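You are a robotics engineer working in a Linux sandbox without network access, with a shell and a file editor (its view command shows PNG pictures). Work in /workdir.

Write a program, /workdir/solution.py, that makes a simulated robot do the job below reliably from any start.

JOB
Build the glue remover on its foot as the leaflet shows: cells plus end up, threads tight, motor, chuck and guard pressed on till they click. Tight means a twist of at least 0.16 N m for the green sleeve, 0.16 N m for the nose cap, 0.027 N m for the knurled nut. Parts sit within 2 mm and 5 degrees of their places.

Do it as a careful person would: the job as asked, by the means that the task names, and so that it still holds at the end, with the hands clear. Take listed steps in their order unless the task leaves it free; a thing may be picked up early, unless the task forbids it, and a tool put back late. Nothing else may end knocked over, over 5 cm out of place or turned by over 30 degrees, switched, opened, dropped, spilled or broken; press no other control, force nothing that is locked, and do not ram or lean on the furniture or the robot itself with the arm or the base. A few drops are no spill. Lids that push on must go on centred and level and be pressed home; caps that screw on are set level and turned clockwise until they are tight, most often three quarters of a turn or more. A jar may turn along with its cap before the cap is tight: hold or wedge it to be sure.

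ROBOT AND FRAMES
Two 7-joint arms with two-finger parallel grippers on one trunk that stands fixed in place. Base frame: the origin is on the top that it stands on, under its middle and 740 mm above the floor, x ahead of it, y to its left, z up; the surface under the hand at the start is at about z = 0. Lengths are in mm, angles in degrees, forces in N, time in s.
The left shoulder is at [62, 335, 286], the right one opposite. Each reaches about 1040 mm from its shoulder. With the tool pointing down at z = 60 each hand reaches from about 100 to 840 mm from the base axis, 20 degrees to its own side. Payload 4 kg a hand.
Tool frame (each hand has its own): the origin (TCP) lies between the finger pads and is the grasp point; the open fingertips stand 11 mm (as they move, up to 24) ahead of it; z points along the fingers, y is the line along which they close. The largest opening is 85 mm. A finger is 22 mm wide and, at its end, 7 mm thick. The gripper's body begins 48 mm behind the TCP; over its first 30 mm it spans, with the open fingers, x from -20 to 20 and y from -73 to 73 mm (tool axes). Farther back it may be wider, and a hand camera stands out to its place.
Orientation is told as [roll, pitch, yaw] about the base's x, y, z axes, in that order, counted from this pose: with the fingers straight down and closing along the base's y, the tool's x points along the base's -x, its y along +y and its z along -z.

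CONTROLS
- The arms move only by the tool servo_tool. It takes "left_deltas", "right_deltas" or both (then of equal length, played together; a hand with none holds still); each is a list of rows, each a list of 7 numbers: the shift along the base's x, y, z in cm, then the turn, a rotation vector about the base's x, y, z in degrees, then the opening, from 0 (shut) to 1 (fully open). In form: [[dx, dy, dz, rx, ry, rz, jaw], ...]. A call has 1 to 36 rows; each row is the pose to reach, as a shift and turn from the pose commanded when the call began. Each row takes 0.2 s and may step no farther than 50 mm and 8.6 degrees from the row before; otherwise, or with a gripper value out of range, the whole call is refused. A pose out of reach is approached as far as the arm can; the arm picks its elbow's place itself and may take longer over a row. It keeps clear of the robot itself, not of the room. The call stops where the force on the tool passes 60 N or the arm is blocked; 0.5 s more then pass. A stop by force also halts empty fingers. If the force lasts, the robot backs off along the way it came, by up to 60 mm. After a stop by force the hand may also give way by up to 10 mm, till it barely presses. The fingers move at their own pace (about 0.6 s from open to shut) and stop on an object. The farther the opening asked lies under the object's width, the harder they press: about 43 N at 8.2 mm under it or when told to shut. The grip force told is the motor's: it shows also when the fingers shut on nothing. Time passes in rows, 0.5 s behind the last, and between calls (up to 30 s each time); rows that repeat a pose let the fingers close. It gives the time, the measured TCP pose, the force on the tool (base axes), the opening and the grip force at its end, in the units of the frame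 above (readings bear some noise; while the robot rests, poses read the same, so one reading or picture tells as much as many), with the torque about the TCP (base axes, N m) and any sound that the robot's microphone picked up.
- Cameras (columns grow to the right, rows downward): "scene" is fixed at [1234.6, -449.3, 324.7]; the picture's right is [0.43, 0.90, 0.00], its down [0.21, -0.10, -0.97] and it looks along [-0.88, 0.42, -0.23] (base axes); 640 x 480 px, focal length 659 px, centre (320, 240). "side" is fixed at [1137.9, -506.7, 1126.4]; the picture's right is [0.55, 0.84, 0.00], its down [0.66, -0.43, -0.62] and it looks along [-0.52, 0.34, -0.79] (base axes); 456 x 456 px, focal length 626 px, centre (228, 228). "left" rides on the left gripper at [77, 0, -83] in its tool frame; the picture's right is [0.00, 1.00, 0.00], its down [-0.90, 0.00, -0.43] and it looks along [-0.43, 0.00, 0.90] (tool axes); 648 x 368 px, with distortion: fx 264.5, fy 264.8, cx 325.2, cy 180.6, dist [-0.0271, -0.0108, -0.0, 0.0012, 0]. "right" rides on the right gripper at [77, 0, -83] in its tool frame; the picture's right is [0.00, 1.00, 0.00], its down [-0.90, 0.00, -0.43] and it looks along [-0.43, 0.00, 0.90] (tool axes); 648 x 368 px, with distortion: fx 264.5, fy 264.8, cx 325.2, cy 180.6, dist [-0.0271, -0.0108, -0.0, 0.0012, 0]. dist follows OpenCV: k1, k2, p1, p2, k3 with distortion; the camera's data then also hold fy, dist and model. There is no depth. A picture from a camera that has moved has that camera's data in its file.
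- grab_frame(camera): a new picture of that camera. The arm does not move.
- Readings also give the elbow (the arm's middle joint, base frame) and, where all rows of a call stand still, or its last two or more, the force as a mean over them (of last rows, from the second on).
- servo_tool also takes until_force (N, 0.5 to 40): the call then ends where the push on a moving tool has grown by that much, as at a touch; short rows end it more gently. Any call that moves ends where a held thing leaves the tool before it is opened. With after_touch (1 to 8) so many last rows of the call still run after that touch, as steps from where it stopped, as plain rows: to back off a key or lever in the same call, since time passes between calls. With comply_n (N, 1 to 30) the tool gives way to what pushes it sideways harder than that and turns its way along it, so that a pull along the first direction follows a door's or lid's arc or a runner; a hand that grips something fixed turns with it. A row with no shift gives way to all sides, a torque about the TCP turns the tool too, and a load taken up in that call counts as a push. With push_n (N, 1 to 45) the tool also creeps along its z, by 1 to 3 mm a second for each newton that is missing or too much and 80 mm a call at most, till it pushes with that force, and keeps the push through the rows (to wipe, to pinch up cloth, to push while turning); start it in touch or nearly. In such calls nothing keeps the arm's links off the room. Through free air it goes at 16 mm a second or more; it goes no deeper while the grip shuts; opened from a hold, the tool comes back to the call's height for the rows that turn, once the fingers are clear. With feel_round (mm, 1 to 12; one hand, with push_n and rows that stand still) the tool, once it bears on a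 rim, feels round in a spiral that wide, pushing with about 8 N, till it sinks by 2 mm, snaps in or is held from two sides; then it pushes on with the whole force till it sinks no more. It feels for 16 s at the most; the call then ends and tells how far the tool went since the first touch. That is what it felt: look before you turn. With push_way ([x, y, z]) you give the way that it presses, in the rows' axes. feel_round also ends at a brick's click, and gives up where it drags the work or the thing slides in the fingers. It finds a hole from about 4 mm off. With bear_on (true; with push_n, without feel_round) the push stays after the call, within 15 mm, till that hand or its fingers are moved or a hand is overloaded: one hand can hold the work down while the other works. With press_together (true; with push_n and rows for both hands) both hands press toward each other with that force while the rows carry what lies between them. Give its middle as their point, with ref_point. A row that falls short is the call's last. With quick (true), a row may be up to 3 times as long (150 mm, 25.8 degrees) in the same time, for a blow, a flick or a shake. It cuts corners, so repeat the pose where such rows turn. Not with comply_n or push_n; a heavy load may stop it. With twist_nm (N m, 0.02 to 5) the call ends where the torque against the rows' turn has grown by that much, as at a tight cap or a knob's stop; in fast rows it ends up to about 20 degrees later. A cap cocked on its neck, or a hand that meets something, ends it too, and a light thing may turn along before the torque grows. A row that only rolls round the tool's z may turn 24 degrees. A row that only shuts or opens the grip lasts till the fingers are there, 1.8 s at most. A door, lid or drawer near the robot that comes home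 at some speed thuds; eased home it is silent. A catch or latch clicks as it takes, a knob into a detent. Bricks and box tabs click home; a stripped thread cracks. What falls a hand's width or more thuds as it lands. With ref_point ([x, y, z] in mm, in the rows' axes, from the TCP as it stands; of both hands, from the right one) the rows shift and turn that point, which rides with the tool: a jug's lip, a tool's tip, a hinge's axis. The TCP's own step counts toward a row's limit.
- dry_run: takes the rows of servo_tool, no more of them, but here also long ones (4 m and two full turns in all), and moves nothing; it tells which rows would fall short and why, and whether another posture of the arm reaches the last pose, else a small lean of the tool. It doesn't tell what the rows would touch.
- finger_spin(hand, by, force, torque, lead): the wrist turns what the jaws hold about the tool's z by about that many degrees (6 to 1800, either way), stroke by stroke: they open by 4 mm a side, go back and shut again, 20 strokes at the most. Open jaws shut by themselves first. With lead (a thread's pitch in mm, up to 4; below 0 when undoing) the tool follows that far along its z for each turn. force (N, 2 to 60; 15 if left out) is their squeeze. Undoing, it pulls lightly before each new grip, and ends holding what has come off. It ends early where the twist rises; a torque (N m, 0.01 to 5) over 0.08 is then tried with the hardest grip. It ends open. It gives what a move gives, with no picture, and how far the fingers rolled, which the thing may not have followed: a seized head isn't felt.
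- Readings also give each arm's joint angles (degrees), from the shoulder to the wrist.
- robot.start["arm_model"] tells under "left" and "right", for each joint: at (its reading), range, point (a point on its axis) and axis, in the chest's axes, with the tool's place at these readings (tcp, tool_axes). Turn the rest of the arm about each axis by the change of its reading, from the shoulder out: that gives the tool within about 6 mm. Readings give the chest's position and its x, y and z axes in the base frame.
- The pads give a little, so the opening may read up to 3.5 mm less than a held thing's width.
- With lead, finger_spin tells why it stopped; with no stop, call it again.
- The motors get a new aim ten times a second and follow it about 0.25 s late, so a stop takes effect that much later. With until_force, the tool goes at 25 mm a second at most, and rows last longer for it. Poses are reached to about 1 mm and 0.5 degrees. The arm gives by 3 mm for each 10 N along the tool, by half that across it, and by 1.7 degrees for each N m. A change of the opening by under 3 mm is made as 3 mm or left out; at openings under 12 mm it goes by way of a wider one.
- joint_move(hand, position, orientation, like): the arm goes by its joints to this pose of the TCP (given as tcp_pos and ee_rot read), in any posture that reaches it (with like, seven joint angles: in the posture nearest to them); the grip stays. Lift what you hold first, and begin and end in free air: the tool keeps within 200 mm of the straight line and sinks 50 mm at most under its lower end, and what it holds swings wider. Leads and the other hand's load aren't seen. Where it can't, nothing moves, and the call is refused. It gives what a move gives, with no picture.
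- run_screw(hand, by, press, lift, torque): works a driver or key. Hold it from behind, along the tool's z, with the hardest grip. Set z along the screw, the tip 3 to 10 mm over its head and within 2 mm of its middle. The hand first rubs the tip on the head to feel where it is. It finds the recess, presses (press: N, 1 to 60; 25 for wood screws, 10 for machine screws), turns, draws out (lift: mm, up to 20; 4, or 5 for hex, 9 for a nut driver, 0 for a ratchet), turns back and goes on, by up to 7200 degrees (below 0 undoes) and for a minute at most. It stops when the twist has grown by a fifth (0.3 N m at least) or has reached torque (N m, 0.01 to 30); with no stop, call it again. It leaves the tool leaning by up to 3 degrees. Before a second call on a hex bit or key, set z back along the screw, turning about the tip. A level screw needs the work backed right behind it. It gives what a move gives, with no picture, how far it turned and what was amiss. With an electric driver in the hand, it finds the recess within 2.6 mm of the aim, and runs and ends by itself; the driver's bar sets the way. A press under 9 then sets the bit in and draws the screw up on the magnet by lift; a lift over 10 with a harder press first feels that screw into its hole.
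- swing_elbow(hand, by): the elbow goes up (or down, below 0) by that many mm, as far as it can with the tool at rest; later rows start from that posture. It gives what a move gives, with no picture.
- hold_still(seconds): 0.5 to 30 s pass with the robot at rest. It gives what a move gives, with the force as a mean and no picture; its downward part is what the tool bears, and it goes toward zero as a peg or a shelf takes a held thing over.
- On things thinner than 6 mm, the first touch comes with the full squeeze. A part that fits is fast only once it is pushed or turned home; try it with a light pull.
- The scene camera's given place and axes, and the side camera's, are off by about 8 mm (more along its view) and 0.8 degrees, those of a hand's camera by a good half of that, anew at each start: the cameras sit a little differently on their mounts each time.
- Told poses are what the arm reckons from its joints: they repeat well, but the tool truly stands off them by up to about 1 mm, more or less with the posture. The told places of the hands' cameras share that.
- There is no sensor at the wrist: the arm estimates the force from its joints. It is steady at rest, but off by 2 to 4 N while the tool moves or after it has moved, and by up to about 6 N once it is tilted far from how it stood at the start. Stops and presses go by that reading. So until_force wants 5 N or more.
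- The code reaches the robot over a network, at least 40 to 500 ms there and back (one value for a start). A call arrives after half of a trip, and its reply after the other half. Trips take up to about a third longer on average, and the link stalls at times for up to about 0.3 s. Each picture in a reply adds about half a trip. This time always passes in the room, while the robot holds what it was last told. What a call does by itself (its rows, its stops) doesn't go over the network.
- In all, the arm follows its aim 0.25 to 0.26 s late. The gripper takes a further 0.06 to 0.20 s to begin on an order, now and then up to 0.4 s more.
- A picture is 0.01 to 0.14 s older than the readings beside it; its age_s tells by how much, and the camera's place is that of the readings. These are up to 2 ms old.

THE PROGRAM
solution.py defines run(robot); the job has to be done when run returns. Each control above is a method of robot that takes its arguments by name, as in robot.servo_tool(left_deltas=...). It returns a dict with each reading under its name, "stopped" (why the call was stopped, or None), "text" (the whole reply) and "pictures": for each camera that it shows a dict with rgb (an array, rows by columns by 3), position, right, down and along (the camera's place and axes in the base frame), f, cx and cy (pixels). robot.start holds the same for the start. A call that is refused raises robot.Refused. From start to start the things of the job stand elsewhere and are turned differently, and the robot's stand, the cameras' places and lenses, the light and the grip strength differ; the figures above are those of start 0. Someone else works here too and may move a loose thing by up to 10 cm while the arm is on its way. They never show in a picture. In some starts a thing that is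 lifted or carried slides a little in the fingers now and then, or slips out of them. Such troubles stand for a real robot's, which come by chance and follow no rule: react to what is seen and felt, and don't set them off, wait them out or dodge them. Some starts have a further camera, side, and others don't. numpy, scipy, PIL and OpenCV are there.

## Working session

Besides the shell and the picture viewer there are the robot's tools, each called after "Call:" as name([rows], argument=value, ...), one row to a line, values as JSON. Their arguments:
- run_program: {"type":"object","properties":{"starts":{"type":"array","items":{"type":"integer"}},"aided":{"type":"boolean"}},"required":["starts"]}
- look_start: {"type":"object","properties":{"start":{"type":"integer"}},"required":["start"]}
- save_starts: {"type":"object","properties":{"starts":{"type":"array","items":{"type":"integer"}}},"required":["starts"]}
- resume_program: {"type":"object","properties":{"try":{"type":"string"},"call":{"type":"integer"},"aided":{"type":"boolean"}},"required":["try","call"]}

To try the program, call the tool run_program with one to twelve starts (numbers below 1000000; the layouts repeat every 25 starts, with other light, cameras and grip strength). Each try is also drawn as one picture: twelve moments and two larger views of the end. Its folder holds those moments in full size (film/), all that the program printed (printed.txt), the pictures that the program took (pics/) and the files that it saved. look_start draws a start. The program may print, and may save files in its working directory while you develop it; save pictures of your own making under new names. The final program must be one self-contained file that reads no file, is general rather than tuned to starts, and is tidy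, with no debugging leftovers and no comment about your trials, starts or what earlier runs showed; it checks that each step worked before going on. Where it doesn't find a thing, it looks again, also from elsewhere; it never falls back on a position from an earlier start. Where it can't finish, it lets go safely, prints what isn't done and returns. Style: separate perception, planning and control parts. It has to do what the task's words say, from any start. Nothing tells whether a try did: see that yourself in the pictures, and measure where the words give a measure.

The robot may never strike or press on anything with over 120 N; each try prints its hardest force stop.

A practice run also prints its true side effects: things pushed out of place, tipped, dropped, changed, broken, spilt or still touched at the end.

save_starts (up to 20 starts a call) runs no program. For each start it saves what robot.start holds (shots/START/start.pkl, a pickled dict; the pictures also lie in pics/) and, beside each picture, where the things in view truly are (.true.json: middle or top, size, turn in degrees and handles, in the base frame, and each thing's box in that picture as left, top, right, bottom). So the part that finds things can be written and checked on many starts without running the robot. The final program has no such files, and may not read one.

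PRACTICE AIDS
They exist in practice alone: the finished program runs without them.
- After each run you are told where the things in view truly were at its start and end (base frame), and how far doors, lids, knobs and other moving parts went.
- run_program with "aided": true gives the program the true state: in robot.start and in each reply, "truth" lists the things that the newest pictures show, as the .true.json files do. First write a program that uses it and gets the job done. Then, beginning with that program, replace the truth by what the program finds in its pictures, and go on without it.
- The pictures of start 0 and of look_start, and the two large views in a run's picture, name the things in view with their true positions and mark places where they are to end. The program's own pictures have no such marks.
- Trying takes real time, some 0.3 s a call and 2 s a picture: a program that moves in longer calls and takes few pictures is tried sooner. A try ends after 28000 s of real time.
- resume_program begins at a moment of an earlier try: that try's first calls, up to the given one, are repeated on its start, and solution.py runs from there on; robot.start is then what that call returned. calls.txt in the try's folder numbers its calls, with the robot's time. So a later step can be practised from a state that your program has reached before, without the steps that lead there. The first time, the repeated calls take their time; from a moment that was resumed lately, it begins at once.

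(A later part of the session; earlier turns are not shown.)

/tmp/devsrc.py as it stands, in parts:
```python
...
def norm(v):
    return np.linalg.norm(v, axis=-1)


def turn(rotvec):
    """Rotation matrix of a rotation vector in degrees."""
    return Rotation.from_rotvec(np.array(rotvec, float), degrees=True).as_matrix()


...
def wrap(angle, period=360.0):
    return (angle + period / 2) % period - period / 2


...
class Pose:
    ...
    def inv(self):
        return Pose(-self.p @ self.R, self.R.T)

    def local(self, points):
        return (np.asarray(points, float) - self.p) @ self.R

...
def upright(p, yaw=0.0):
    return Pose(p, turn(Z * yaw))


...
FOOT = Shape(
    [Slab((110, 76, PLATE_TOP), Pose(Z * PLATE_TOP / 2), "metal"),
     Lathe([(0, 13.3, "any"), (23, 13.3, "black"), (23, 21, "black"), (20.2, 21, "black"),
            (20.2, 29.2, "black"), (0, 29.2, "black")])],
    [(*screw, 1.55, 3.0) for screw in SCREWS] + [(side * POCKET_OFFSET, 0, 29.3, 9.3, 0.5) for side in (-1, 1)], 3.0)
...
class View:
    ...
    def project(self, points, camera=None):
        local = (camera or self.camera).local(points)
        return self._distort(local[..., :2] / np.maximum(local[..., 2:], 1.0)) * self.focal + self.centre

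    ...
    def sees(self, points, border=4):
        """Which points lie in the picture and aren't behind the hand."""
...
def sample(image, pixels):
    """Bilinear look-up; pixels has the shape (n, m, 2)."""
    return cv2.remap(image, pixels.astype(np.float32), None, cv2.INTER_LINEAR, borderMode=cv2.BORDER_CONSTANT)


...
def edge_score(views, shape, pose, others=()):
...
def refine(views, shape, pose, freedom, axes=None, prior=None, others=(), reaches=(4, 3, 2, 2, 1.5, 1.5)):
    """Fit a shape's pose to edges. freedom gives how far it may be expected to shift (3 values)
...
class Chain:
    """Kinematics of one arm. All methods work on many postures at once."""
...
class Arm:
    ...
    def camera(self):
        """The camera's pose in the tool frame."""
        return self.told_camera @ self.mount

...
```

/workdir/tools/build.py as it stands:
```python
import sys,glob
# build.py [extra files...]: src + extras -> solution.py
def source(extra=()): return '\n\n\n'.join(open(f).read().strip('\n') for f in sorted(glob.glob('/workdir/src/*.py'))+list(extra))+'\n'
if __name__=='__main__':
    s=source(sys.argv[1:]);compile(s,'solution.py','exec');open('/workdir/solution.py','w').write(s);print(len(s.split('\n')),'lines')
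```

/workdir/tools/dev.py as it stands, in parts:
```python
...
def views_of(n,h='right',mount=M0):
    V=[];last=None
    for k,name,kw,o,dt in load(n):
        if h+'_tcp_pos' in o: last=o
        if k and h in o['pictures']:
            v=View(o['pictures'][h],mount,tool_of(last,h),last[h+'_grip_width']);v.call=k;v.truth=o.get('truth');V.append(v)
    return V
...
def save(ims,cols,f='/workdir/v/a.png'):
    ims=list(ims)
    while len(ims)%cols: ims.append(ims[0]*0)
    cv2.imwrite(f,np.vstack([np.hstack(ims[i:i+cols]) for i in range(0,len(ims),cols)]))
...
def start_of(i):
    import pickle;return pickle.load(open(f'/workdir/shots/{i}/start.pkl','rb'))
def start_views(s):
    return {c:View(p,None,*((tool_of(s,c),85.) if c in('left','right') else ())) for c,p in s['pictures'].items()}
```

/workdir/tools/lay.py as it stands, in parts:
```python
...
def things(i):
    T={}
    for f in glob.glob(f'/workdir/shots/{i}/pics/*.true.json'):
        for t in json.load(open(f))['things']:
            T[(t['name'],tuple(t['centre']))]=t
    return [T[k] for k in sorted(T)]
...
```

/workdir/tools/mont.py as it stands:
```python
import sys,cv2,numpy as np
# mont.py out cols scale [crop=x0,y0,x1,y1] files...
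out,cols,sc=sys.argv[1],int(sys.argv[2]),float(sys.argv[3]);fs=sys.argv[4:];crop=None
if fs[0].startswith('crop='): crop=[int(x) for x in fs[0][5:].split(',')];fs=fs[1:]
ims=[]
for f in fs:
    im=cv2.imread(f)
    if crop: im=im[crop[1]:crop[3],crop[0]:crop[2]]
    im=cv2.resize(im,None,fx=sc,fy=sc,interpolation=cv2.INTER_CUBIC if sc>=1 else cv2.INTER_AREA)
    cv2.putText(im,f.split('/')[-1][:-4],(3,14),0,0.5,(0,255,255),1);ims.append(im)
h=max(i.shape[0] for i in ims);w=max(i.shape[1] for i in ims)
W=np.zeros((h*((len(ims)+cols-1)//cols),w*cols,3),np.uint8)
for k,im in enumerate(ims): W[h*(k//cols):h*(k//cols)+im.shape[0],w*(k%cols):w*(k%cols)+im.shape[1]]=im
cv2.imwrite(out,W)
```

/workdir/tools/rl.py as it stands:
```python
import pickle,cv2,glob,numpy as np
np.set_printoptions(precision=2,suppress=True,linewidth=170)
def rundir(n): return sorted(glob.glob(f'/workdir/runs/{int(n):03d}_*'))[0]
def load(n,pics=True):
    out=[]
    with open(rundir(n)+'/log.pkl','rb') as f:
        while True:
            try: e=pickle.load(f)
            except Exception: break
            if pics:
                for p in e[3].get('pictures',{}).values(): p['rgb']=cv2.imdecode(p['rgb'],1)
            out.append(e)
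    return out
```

View /workdir/v/a.png

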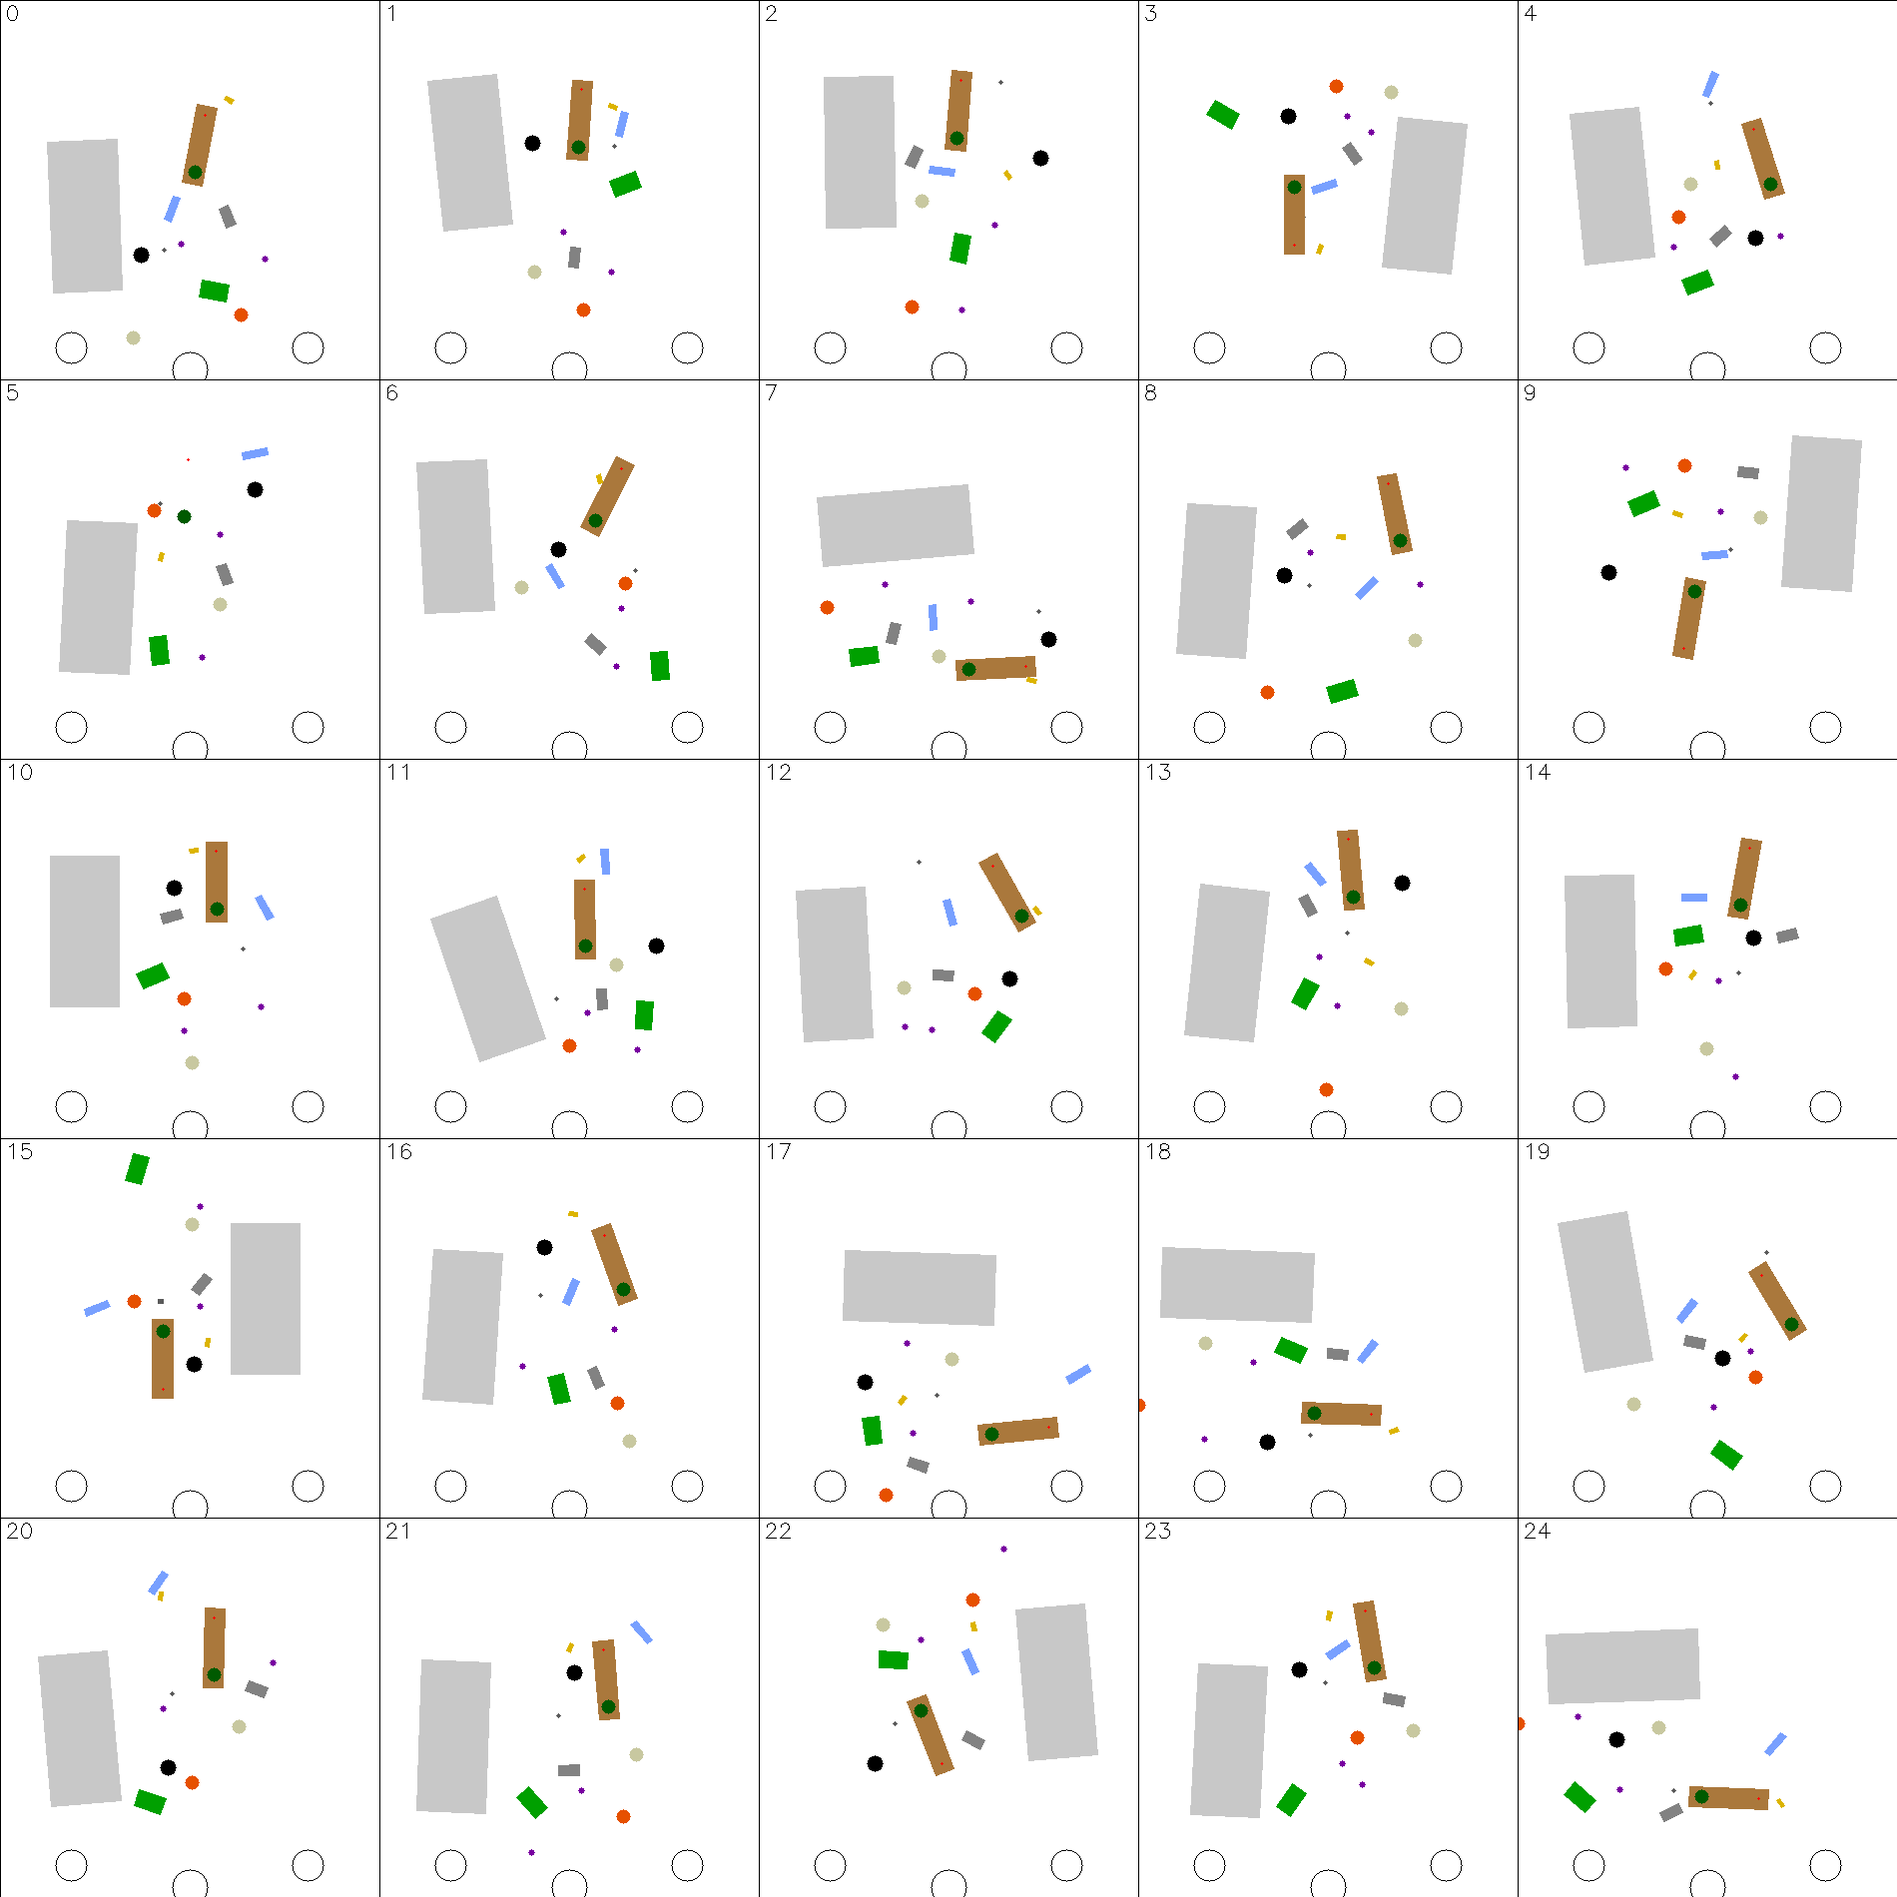

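View /workdir/v/b.png

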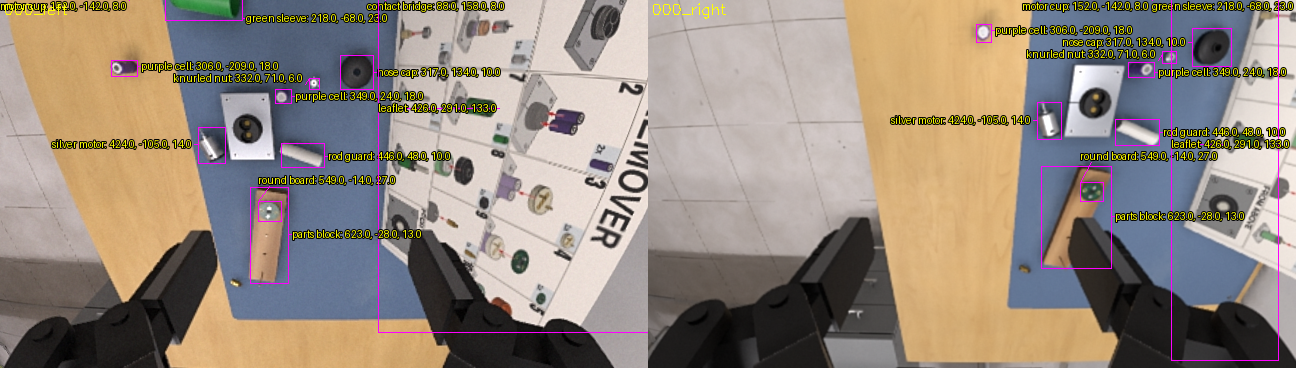

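```bash
cd /workdir; python3 tools/mont.py v/a.png 4 0.62 $(for i in 1 3 7 9 11 15 17 18 19 22 24 5; do echo shots/$i/pics/*scene.png; done); python3 - <<'E'
exec(open('tools/dev.py').read())
s=start_of(0);c=Chain(s,'right');print(c.upper,c.fore,c.hand,c.low,c.high,c.shoulder)
from lay import things
for i in range(25):
    s=start_of(i);T={t['name']:t for t in things(i)}
    b=T.get('parts block')
    if b:
        B=upright(b['centre'],b['yaw']);rel=[B.local(T[n]['centre'])[:2].round() for n in('round board','steel rod')]
    print(i,list(s['pictures'])[3:],np.round(s['left_tcp_pos']),np.round(s['right_tcp_pos']),T['leaflet']['centre'][:2],T['leaflet']['yaw'],*rel,np.round(s['pictures']['scene']['position']))
E
```

```text
420.77943634454454 314.3177224844127 309.5001761485165 [-175. -126. -175.    2. -175. -117. -175.] [175. 126. 175. 145. 175. 117. 175.] [  60.13 -329.78  285.8 ]
0 ['side'] [367.  82. 351.] [ 402. -222.  353.] [426.0, 291.0] 2.0 [-75.  -0.] [84.  1.] [1235. -449.  325.]
1 ['side'] [432. 158. 319.] [ 470. -274.  340.] [603.0, 275.0] 6.0 [-75.  -0.] [85.  2.] [1129. -535.  538.]
2 ['side'] [436. 145. 286.] [ 452. -301.  336.] [604.0, 247.0] 1.0 [-75.  -1.] [84.  0.] [1299. -280.  506.]
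3 ['side'] [425. 176. 328.] [ 402. -223.  291.] [483.0, -269.0] 174.0 [-75.  -0.] [85.  0.] [-194.  306.  419.]
4 ['side'] [434. 154. 260.] [ 468. -276.  294.] [510.0, 265.0] 6.0 [-75.   0.] [85.  1.] [1123. -645.  371.]
5 ['side'] [422. 182. 330.] [ 483. -248.  326.] [421.0, 254.0] -3.0 [-75.   0.] [85.  1.] [1273. -442.  386.]
6 ['side'] [437. 145. 280.] [ 470. -273.  287.] [590.0, 315.0] 3.0 [-75.  -0.] [85.  1.] [1208. -518.  395.]
7 ['side'] [448. 104. 279.] [ 483. -248.  319.] [620.0, 147.0] -85.0 [-75.   1.] [84.  1.] [  89. -794.  372.]
8 ['side'] [434. 154. 304.] [ 492. -231.  309.] [467.0, 310.0] -4.0 [-75.  -1.] [86.  1.] [1137. -645.  348.]
9 ['side'] [408. 211. 349.] [ 431. -161.  265.] [654.0, -319.0] 176.0 [-75.   1.] [84.  1.] [-194.  321.  501.]
10 ['side'] [441. 129. 302.] [ 467. -279.  317.] [547.0, 292.0] 0.0 [-75.   0.] [85.  1.] [1086. -698.  347.]
11 ['side'] [443. 122. 320.] [ 445. -311.  292.] [415.0, 225.0] 19.0 [-75.  -1.] [85.  2.] [ 103. -719.  459.]
12 ['side'] [442. 126. 283.] [ 461. -288.  303.] [455.0, 317.0] 3.0 [-75.  -0.] [85. -1.] [1564. -431.  635.]
13 ['side'] [426. 171. 312.] [ 424. -179.  306.] [459.0, 281.0] -6.0 [-74.   0.] [85.  1.] [1054. -597.  498.]
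14 ['side'] [443. 120. 296.] [ 483. -250.  335.] [492.0, 296.0] 1.0 [-75.  -1.] [85.  1.] [1557. -318.  614.]
15 ['side'] [431. 160. 298.] [ 408. -213.  335.] [580.0, -211.0] 180.0 [-75.   0.] [85.  1.] [1210.  622.  456.]
16 ['side'] [438. 140. 328.] [ 446. -311.  318.] [503.0, 295.0] -4.0 [-74.   0.] [85. -0.] [1235. -402.  360.]
17 ['side'] [454. 298. 302.] [ 446. -112.  282.] [611.0, 81.0] -92.0 [-75.  -0.] [85.  1.] [ 313. -900.  407.]
18 ['side'] [473. 266. 258.] [ 449. -100.  313.] [619.0, 252.0] -92.0 [-75.  -1.] [85.  2.] [-351. -459.  379.]
19 ['side'] [452.  83. 254.] [ 460. -290.  281.] [599.0, 283.0] 10.0 [-75.  -0.] [85.  1.] [1339. -243.  362.]
20 ['side'] [451.  91. 247.] [ 484. -245.  317.] [440.0, 306.0] 5.0 [-75.  -0.] [85.  0.] [1380. -396.  378.]
21 ['side'] [364.  94. 344.] [ 490. -236.  315.] [418.0, 321.0] -2.0 [-75.   1.] [84.  1.] [1420. -616.  511.]
22 ['side'] [435. 148. 334.] [ 433. -155.  246.] [570.0, -302.0] -175.0 [-74.  -1.] [85.  2.] [-198.  163.  378.]
23 ['side'] [446. 114. 301.] [ 459. -291.  314.] [407.0, 275.0] -3.0 [-75.  -0.] [84.  1.] [1208. -522.  389.]
24 ['side'] [554. 395. 286.] [367. -84. 355.] [613.0, 234.0] -88.0 [-75.   1.] [85.  1.] [  57. -687.  464.]
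```

View /workdir/v/a.png

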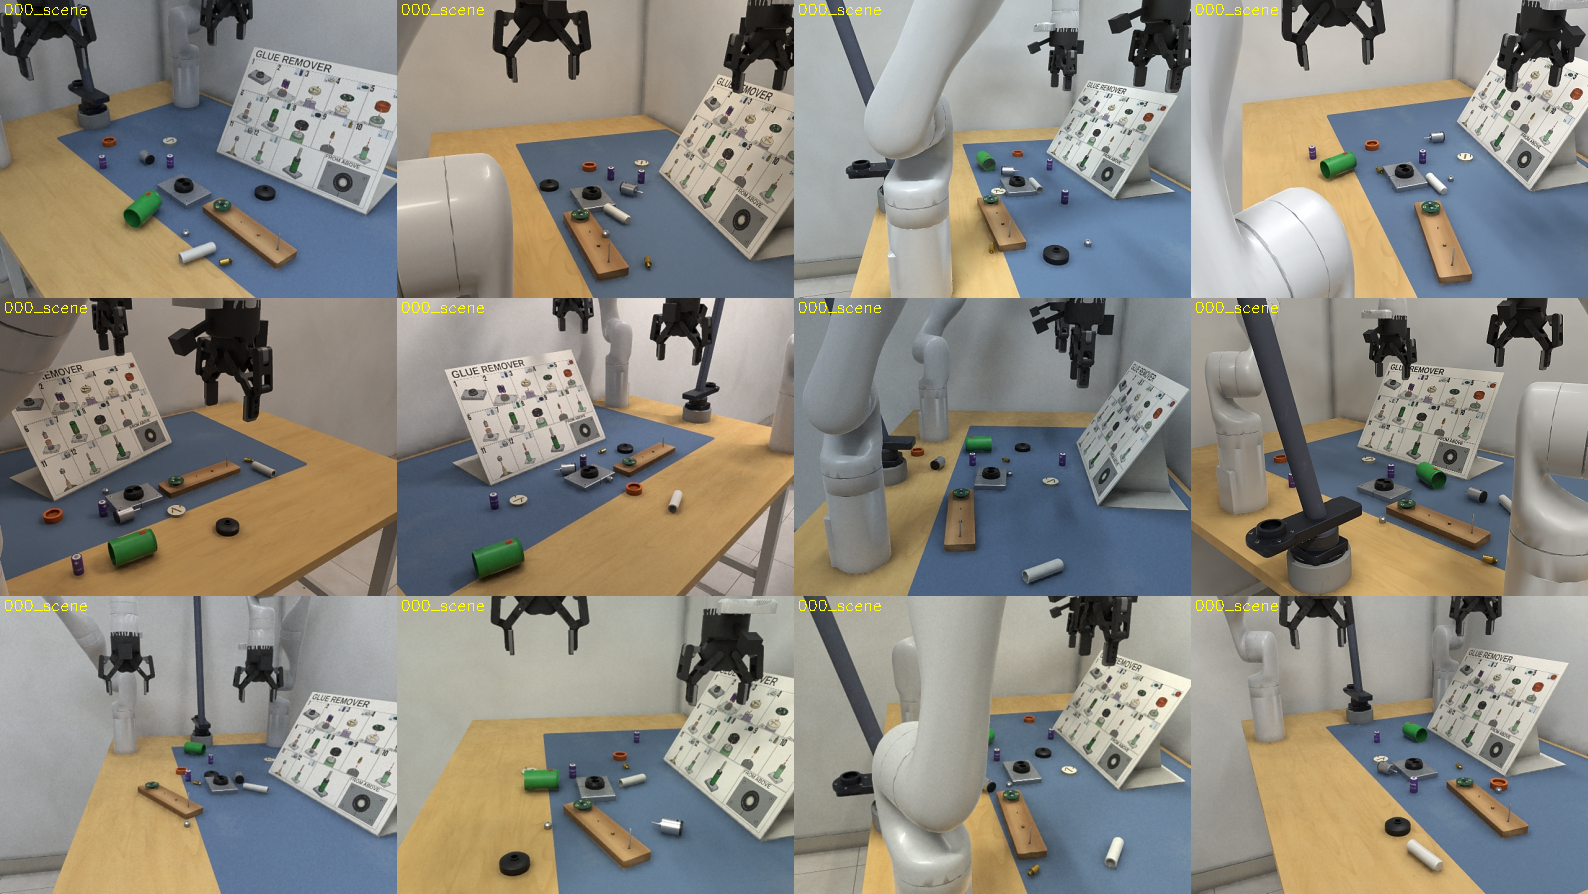

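```bash
cd /workdir
cat > /tmp/t1.py <<'E'
exec(open('tools/dev.py').read())
def tint(rgb):
    l=np.log(cv2.GaussianBlur(rgb,(0,0),.6)+4);return np.dstack([l[...,0]-l[...,1],l[...,2]-l[...,1],l.mean(2)])
def mat(t,g=np.array([-.21,.2,4.6])):
    p=t[::3,::3].reshape(-1,3)
    for r in(.16,.1,.06,.05):
        k=norm(p[:,:2]-g[:2])<r
        if k.sum()<100: return g*0,0
        g=np.median(p[k],0)
    return g,k.mean()
for n in(7,20,28):
    for v in views_of(n)[::3]: print(n,v.call,*mat(tint(v.rgb)),v.camera.p[2].round(),v.rgb.mean().round())
for i in range(27):
    print(i,*[mat(tint(v.rgb))[0] for v in start_views(start_of(i)).values()])
E
python3 /tmp/t1.py
```

```text
7 4 [-0.16  0.21  4.73] 0.35373381511592894 93.0 111.0
7 14 [-0.17  0.22  4.64] 0.08897922312556458 175.0 126.0
7 25 [-0.16  0.22  4.71] 0.37270400481782595 221.0 96.0
7 35 [-0.16  0.22  4.64] 0.3069482083709726 149.0 107.0
7 48 [-0.16  0.21  4.65] 0.5796823246010238 77.0 101.0
7 58 [-0.16  0.22  4.75] 0.6210855164107196 149.0 99.0
7 69 [-0.16  0.21  4.77] 0.5229223125564589 84.0 101.0
7 79 [-0.16  0.22  4.72] 0.57079945799458 175.0 107.0
7 90 [-0.16  0.21  4.77] 0.4627371273712737 83.0 108.0
7 100 [-0.16  0.22  4.66] 0.368262571514604 124.0 107.0
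7 111 [-0.17  0.21  4.56] 0.6350120445648901 67.0 87.0
7 121 [-0.16  0.21  4.68] 0.7799984944293887 134.0 95.0
20 2 [-0.17  0.21  4.85] 0.5077160493827161 187.0 117.0
20 11 [-0.17  0.21  4.75] 0.5129102679915688 185.0 104.0
20 20 [-0.17  0.21  4.85] 0.4437669376693767 186.0 127.0
28 18 [-0.16  0.21  4.86] 0.4189250225835592 316.0 122.0
28 29 [-0.  0.  0.] 0 240.0 158.0
0 [-0.17  0.17  4.73] [-0.16  0.21  4.83] [-0.14  0.21  4.75] [-0.16  0.21  4.7 ]
1 [-0.23  0.26  4.7 ] [-0.23  0.26  4.61] [-0.24  0.25  4.67] [-0.25  0.27  4.67]
2 [-0.21  0.23  4.65] [-0.25  0.24  4.69] [-0.21  0.2   4.44] [-0.22  0.21  4.59]
3 [-0.13  0.14  4.69] [-0.2   0.19  4.56] [-0.18  0.17  4.51] [-0.23  0.21  4.57]
4 [-0.13  0.15  4.74] [-0.19  0.19  4.79] [-0.17  0.19  4.71] [-0.16  0.19  4.77]
5 [-0.2   0.19  4.82] [-0.21  0.2   4.98] [-0.22  0.2   4.97] [-0.26  0.21  4.8 ]
6 [-0.2   0.24  4.82] [-0.22  0.25  4.84] [-0.22  0.25  4.71] [-0.24  0.27  4.69]
7 [-0.24  0.22  4.9 ] [-0.23  0.21  4.8 ] [-0.24  0.22  4.6 ] [-0.23  0.21  4.72]
8 [-0.17  0.17  4.89] [-0.13  0.16  4.77] [-0.14  0.16  4.97] [-0.14  0.17  4.94]
9 [-0.2   0.2   4.85] [-0.15  0.21  4.88] [-0.22  0.24  4.77] [-0.2   0.23  4.83]
10 [-0.21  0.23  4.68] [-0.23  0.24  4.88] [-0.24  0.25  4.77] [-0.23  0.26  4.78]
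11 [-0.12  0.15  4.47] [-0.19  0.2   4.57] [-0.13  0.15  4.55] [-0.18  0.19  4.49]
12 [-0.19  0.2   4.71] [-0.2   0.19  4.58] [-0.21  0.17  4.56] [-0.24  0.2   4.59]
13 [-0.2   0.21  4.65] [-0.17  0.19  4.61] [-0.14  0.15  4.68] [-0.19  0.21  4.71]
14 [-0.2   0.21  4.8 ] [-0.2   0.24  4.83] [-0.22  0.23  4.53] [-0.2   0.25  4.68]
15 [-0.16  0.2   4.53] [-0.2   0.24  4.47] [-0.14  0.19  4.57] [-0.17  0.22  4.46]
16 [-0.19  0.22  4.66] [-0.23  0.24  4.71] [-0.21  0.23  4.7 ] [-0.2   0.25  4.77]
17 [-0.25  0.25  4.58] [-0.21  0.24  4.07] [-0.22  0.24  4.58] [-0.26  0.26  4.49]
18 [-0.18  0.17  4.59] [-0.18  0.18  4.85] [-0.15  0.17  4.54] [-0.13  0.16  4.71]
19 [-0.21  0.23  4.82] [-0.22  0.22  4.56] [-0.2   0.25  4.65] [-0.23  0.23  4.73]
20 [-0.23  0.23  4.68] [-0.26  0.24  4.49] [-0.29  0.27  4.53] [-0.24  0.26  4.64]
21 [-0.19  0.18  4.52] [-0.21  0.2   4.6 ] [-0.21  0.21  4.66] [-0.33  0.25  4.67]
22 [-0.2   0.16  4.75] [-0.19  0.15  4.61] [-0.18  0.15  4.69] [-0.24  0.18  4.62]
23 [-0.21  0.2   4.64] [-0.24  0.2   4.52] [-0.2   0.19  4.58] [-0.19  0.18  4.67]
24 [-0.19  0.15  4.85] [-0.19  0.15  4.59] [-0.2   0.16  4.55] [-0.2   0.18  4.78]
25 [-0.26  0.28  4.49] [-0.22  0.23  4.68] [-0.2   0.22  4.52] [-0.24  0.27  4.64]
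26 [-0.2   0.22  4.75] [-0.21  0.23  4.69] [-0.19  0.21  4.69] [-0.21  0.24  4.69]
```

```bash
cd /workdir; cat > /tmp/t2.py <<'E'
exec(open('tools/dev.py').read())
from lay import things
def tint(rgb):
    l=np.log(cv2.GaussianBlur(rgb,(0,0),.6)+4);return np.dstack([l[...,0]-l[...,1],l[...,2]-l[...,1],l.mean(2)])
def mat(t,g=np.array([-.21,.2,4.6])):
    p=t[::3,::3].reshape(-1,3)
    for r in(.16,.1,.06,.05):
        k=norm(p[:,:2]-g[:2])<r
        g=np.median(p[k],0)
    return g
T={'mat':[(0,0,-.1,.05,.05,.35),(.02,-.03,-.7,.06,.07,.4)],'wood':[(.37,-.61,.3,.06,.09,.35),(.41,-.5,.1,.06,.09,.35)],'metal':[(.19,-.21,.2,.07,.09,.5)],'black':[(.19,-.21,-1.3,.12,.14,.45)]}
def dens(t,c): return sum(np.exp(-.5*(((t-r[:3])/r[3:])**2).sum(-1))/np.prod(r[3:]) for r in np.array(T[c],np.float32))
out={};ims=[]
for i in range(25):
    V=start_views(start_of(i));L=[t for t in things(i) if t['name']=='leaflet'][0];LP=upright([*L['centre'][:2],0],L['yaw'])
    c=LP([0,-320,0]);g=np.arange(-200,200,2.);gx,gy=np.meshgrid(g+c[0],g+c[1])
    E={'metal':0,'black':0};N={'metal':0,'black':0}
    for n,v in V.items():
        if n=='scene': continue
        t=tint(v.rgb);t-=mat(t).astype(np.float32);bg=dens(t,'mat')+dens(t,'wood')+3
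        for col,z in(('metal',13),('black',25)):
            P=np.dstack([gx,gy,gx*0+z]);d=dens(t,col);s=v.sees(P.reshape(-1,3)).reshape(gx.shape)*(.4 if n=='side' else 1)
            E[col]=E[col]+s*sample(d/(d+bg),v.project(P));N[col]=N[col]+s
    M,B=(E[k]/(N[k]+.01) for k in E)
    best=[]
    kx,ky=np.meshgrid(np.arange(-40,41)*2.,np.arange(-40,41)*2.)
    for yaw in range(0,180,6):
        l=np.dstack([kx,ky,kx*0])@turn(Z*yaw);ins=(abs(l[...,0])<55)&(abs(l[...,1])<38);ring=(abs(l[...,0])<65)&(abs(l[...,1])<48)&~ins;d=np.hypot(kx,ky)<21;ins&=np.hypot(kx,ky)>25
        S=cv2.filter2D(M,-1,ins/ins.sum()-ring/ring.sum())+cv2.filter2D(B,-1,d/d.sum()-ins/ins.sum());k=np.unravel_index(S.argmax(),S.shape);best.append((S.max(),gx[k],gy[k],yaw))
    s,x,y,yaw=max(best);yaw=L['yaw']+wrap(yaw-L['yaw'],180);p=upright([x,y,0],yaw);ps=[]
    for n in('left','right','side'):
        q=refine([V[n]],FOOT,p,[10,10,.01,.01,.01,5],reaches=(6,5,4,3,2,2));ps.append((edge_score([V[n]],FOOT,q)*(.5 if n=='side' else 1),n,q))
    e,n,q=max(ps,key=lambda a:a[0]);out[i]=(*q.p[:2].round(1),round(q.yaw,1))
    l=q.inv()@LP;B_=[t for t in things(i) if t['name']=='parts block']
    print(i,round(s,2),n,round(e,2),q,round(q.yaw,1),'leaflet',l,round(l.yaw,1),'origin',q.local([0,0,0]).round())
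    # ortho of scene picture in foot frame
    gg=np.dstack([*np.meshgrid(np.arange(-900,900,5.),np.arange(700,-500,-5.)),np.zeros((240,360))]);im=0;w=0
    for n in('side','scene'):
        P=q(gg);s=V[n].sees(P.reshape(-1,3)).reshape(240,360,1)*(1 if n=='side' else .3);im=im+s*sample(V[n].rgb,V[n].project(P));w=w+s
    im=(im/(w+1e-6)).astype(np.uint8)[...,::-1].copy();im[(700-480)//5,::3]=(0,0,255);im[::3,(900-700)//5]=(0,0,255);cv2.putText(im,str(i),(3,14),0,.5,(0,255,255));ims.append(im)
save(ims,5)
import json;json.dump({k:[float(x) for x in v] for k,v in out.items()},open('tools/feet.json','w'))
E
python3 /tmp/t2.py
```

```text
0 1.4 right 0.69 (391.9, -35.4, -0.0) -0.1 leaflet (33.5, 326.5, 0.0) 2.1 origin [-392.   35.    0.]
1 1.4 right 0.69 (499.4, -27.2, -0.0) -0.6 leaflet (100.6, 303.2, 0.0) 6.6 origin [-500.   22.   -0.]
2 1.14 left 0.57 (500.2, -24.4, -0.0) 0.3 leaflet (105.0, 271.0, -0.0) 0.7 origin [-500.   27.   -0.]
3 1.34 left 0.57 (604.0, 29.4, 0.0) 179.7 leaflet (119.4, 299.1, 0.0) -5.7 origin [604.  33.   0.]
4 1.34 left 0.61 (498.0, -33.7, -0.0) -0.1 leaflet (11.6, 298.7, -0.0) 6.1 origin [-498.   33.   -0.]
5 1.36 right 0.66 (491.9, -27.5, -0.0) 0.4 leaflet (-68.9, 281.9, 0.0) -3.4 origin [-492.   31.    0.]
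6 1.22 right 0.67 (497.8, -30.6, -0.0) -0.0 leaflet (91.9, 345.7, 0.0) 3.0 origin [-498.   30.   -0.]
7 1.15 left 0.78 (312.4, 51.2, -0.0) -90.1 leaflet (-96.2, 307.5, 0.0) 5.1 origin [  52. -312.   -0.]
8 1.59 right 0.68 (499.3, -37.5, -0.0) -0.3 leaflet (-33.9, 347.3, 0.0) -3.7 origin [-500.   35.    0.]
9 1.36 left 0.57 (605.3, 40.7, -0.0) 179.1 leaflet (-54.5, 358.8, 0.0) -3.1 origin [605.  50.  -0.]
10 1.5 right 0.68 (498.7, -34.0, -0.0) -0.1 leaflet (48.0, 326.0, 0.0) 0.1 origin [-499.   34.   -0.]
11 1.46 right 0.68 (398.6, -30.5, 0.0) 0.2 leaflet (17.5, 255.4, 0.0) 18.8 origin [-398.   32.   -0.]
12 1.35 right 0.67 (496.0, -26.6, -0.0) -0.1 leaflet (-41.6, 343.5, 0.0) 3.1 origin [-496.   26.   -0.]
13 1.29 right 0.63 (502.7, -39.1, -0.0) -0.4 leaflet (-46.2, 319.8, 0.0) -5.6 origin [-503.   35.   -0.]
14 1.19 left 0.53 (494.6, -32.9, -0.0) -0.0 leaflet (-2.6, 328.9, -0.0) 1.0 origin [-495.   33.   -0.]
15 1.5 left 0.55 (596.5, 33.3, -0.0) 178.7 leaflet (11.0, 244.6, 0.0) 1.3 origin [596.  47.  -0.]
16 1.39 right 0.67 (503.4, -39.3, -0.0) 0.4 leaflet (1.7, 334.3, 0.0) -4.4 origin [-503.   43.   -0.]
17 1.59 side 0.28 (260.6, 9.3, -0.0) -90.6 leaflet (-75.6, 349.5, 0.0) -1.4 origin [  12. -261.   -0.]
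18 1.25 right 0.62 (319.8, 143.9, -0.0) -89.8 leaflet (-106.9, 299.6, 0.0) -2.2 origin [ 143. -320.   -0.]
19 1.28 right 0.63 (498.3, -40.8, -0.0) 0.3 leaflet (102.4, 323.3, 0.0) 9.7 origin [-498.   43.   -0.]
20 1.48 left 0.61 (502.4, -35.0, -0.0) 0.4 leaflet (-59.9, 341.5, -0.0) 4.6 origin [-502.   39.   -0.]
21 1.19 left 0.63 (400.0, -35.8, -0.0) -1.2 leaflet (10.6, 357.1, -0.0) -0.8 origin [-401.   28.   -0.]
22 1.55 left 0.66 (599.3, 31.6, -0.0) -179.8 leaflet (30.3, 333.5, 0.0) 4.8 origin [599.  30.  -0.]
23 1.49 right 0.68 (497.5, -35.0, -0.0) -0.2 leaflet (-91.4, 309.7, 0.0) -2.8 origin [-498.   33.    0.]
24 1.5 right 0.54 (314.8, 143.0, -0.0) -89.8 leaflet (-90.0, 298.5, -0.0) 1.8 origin [ 142. -315.    0.]
```

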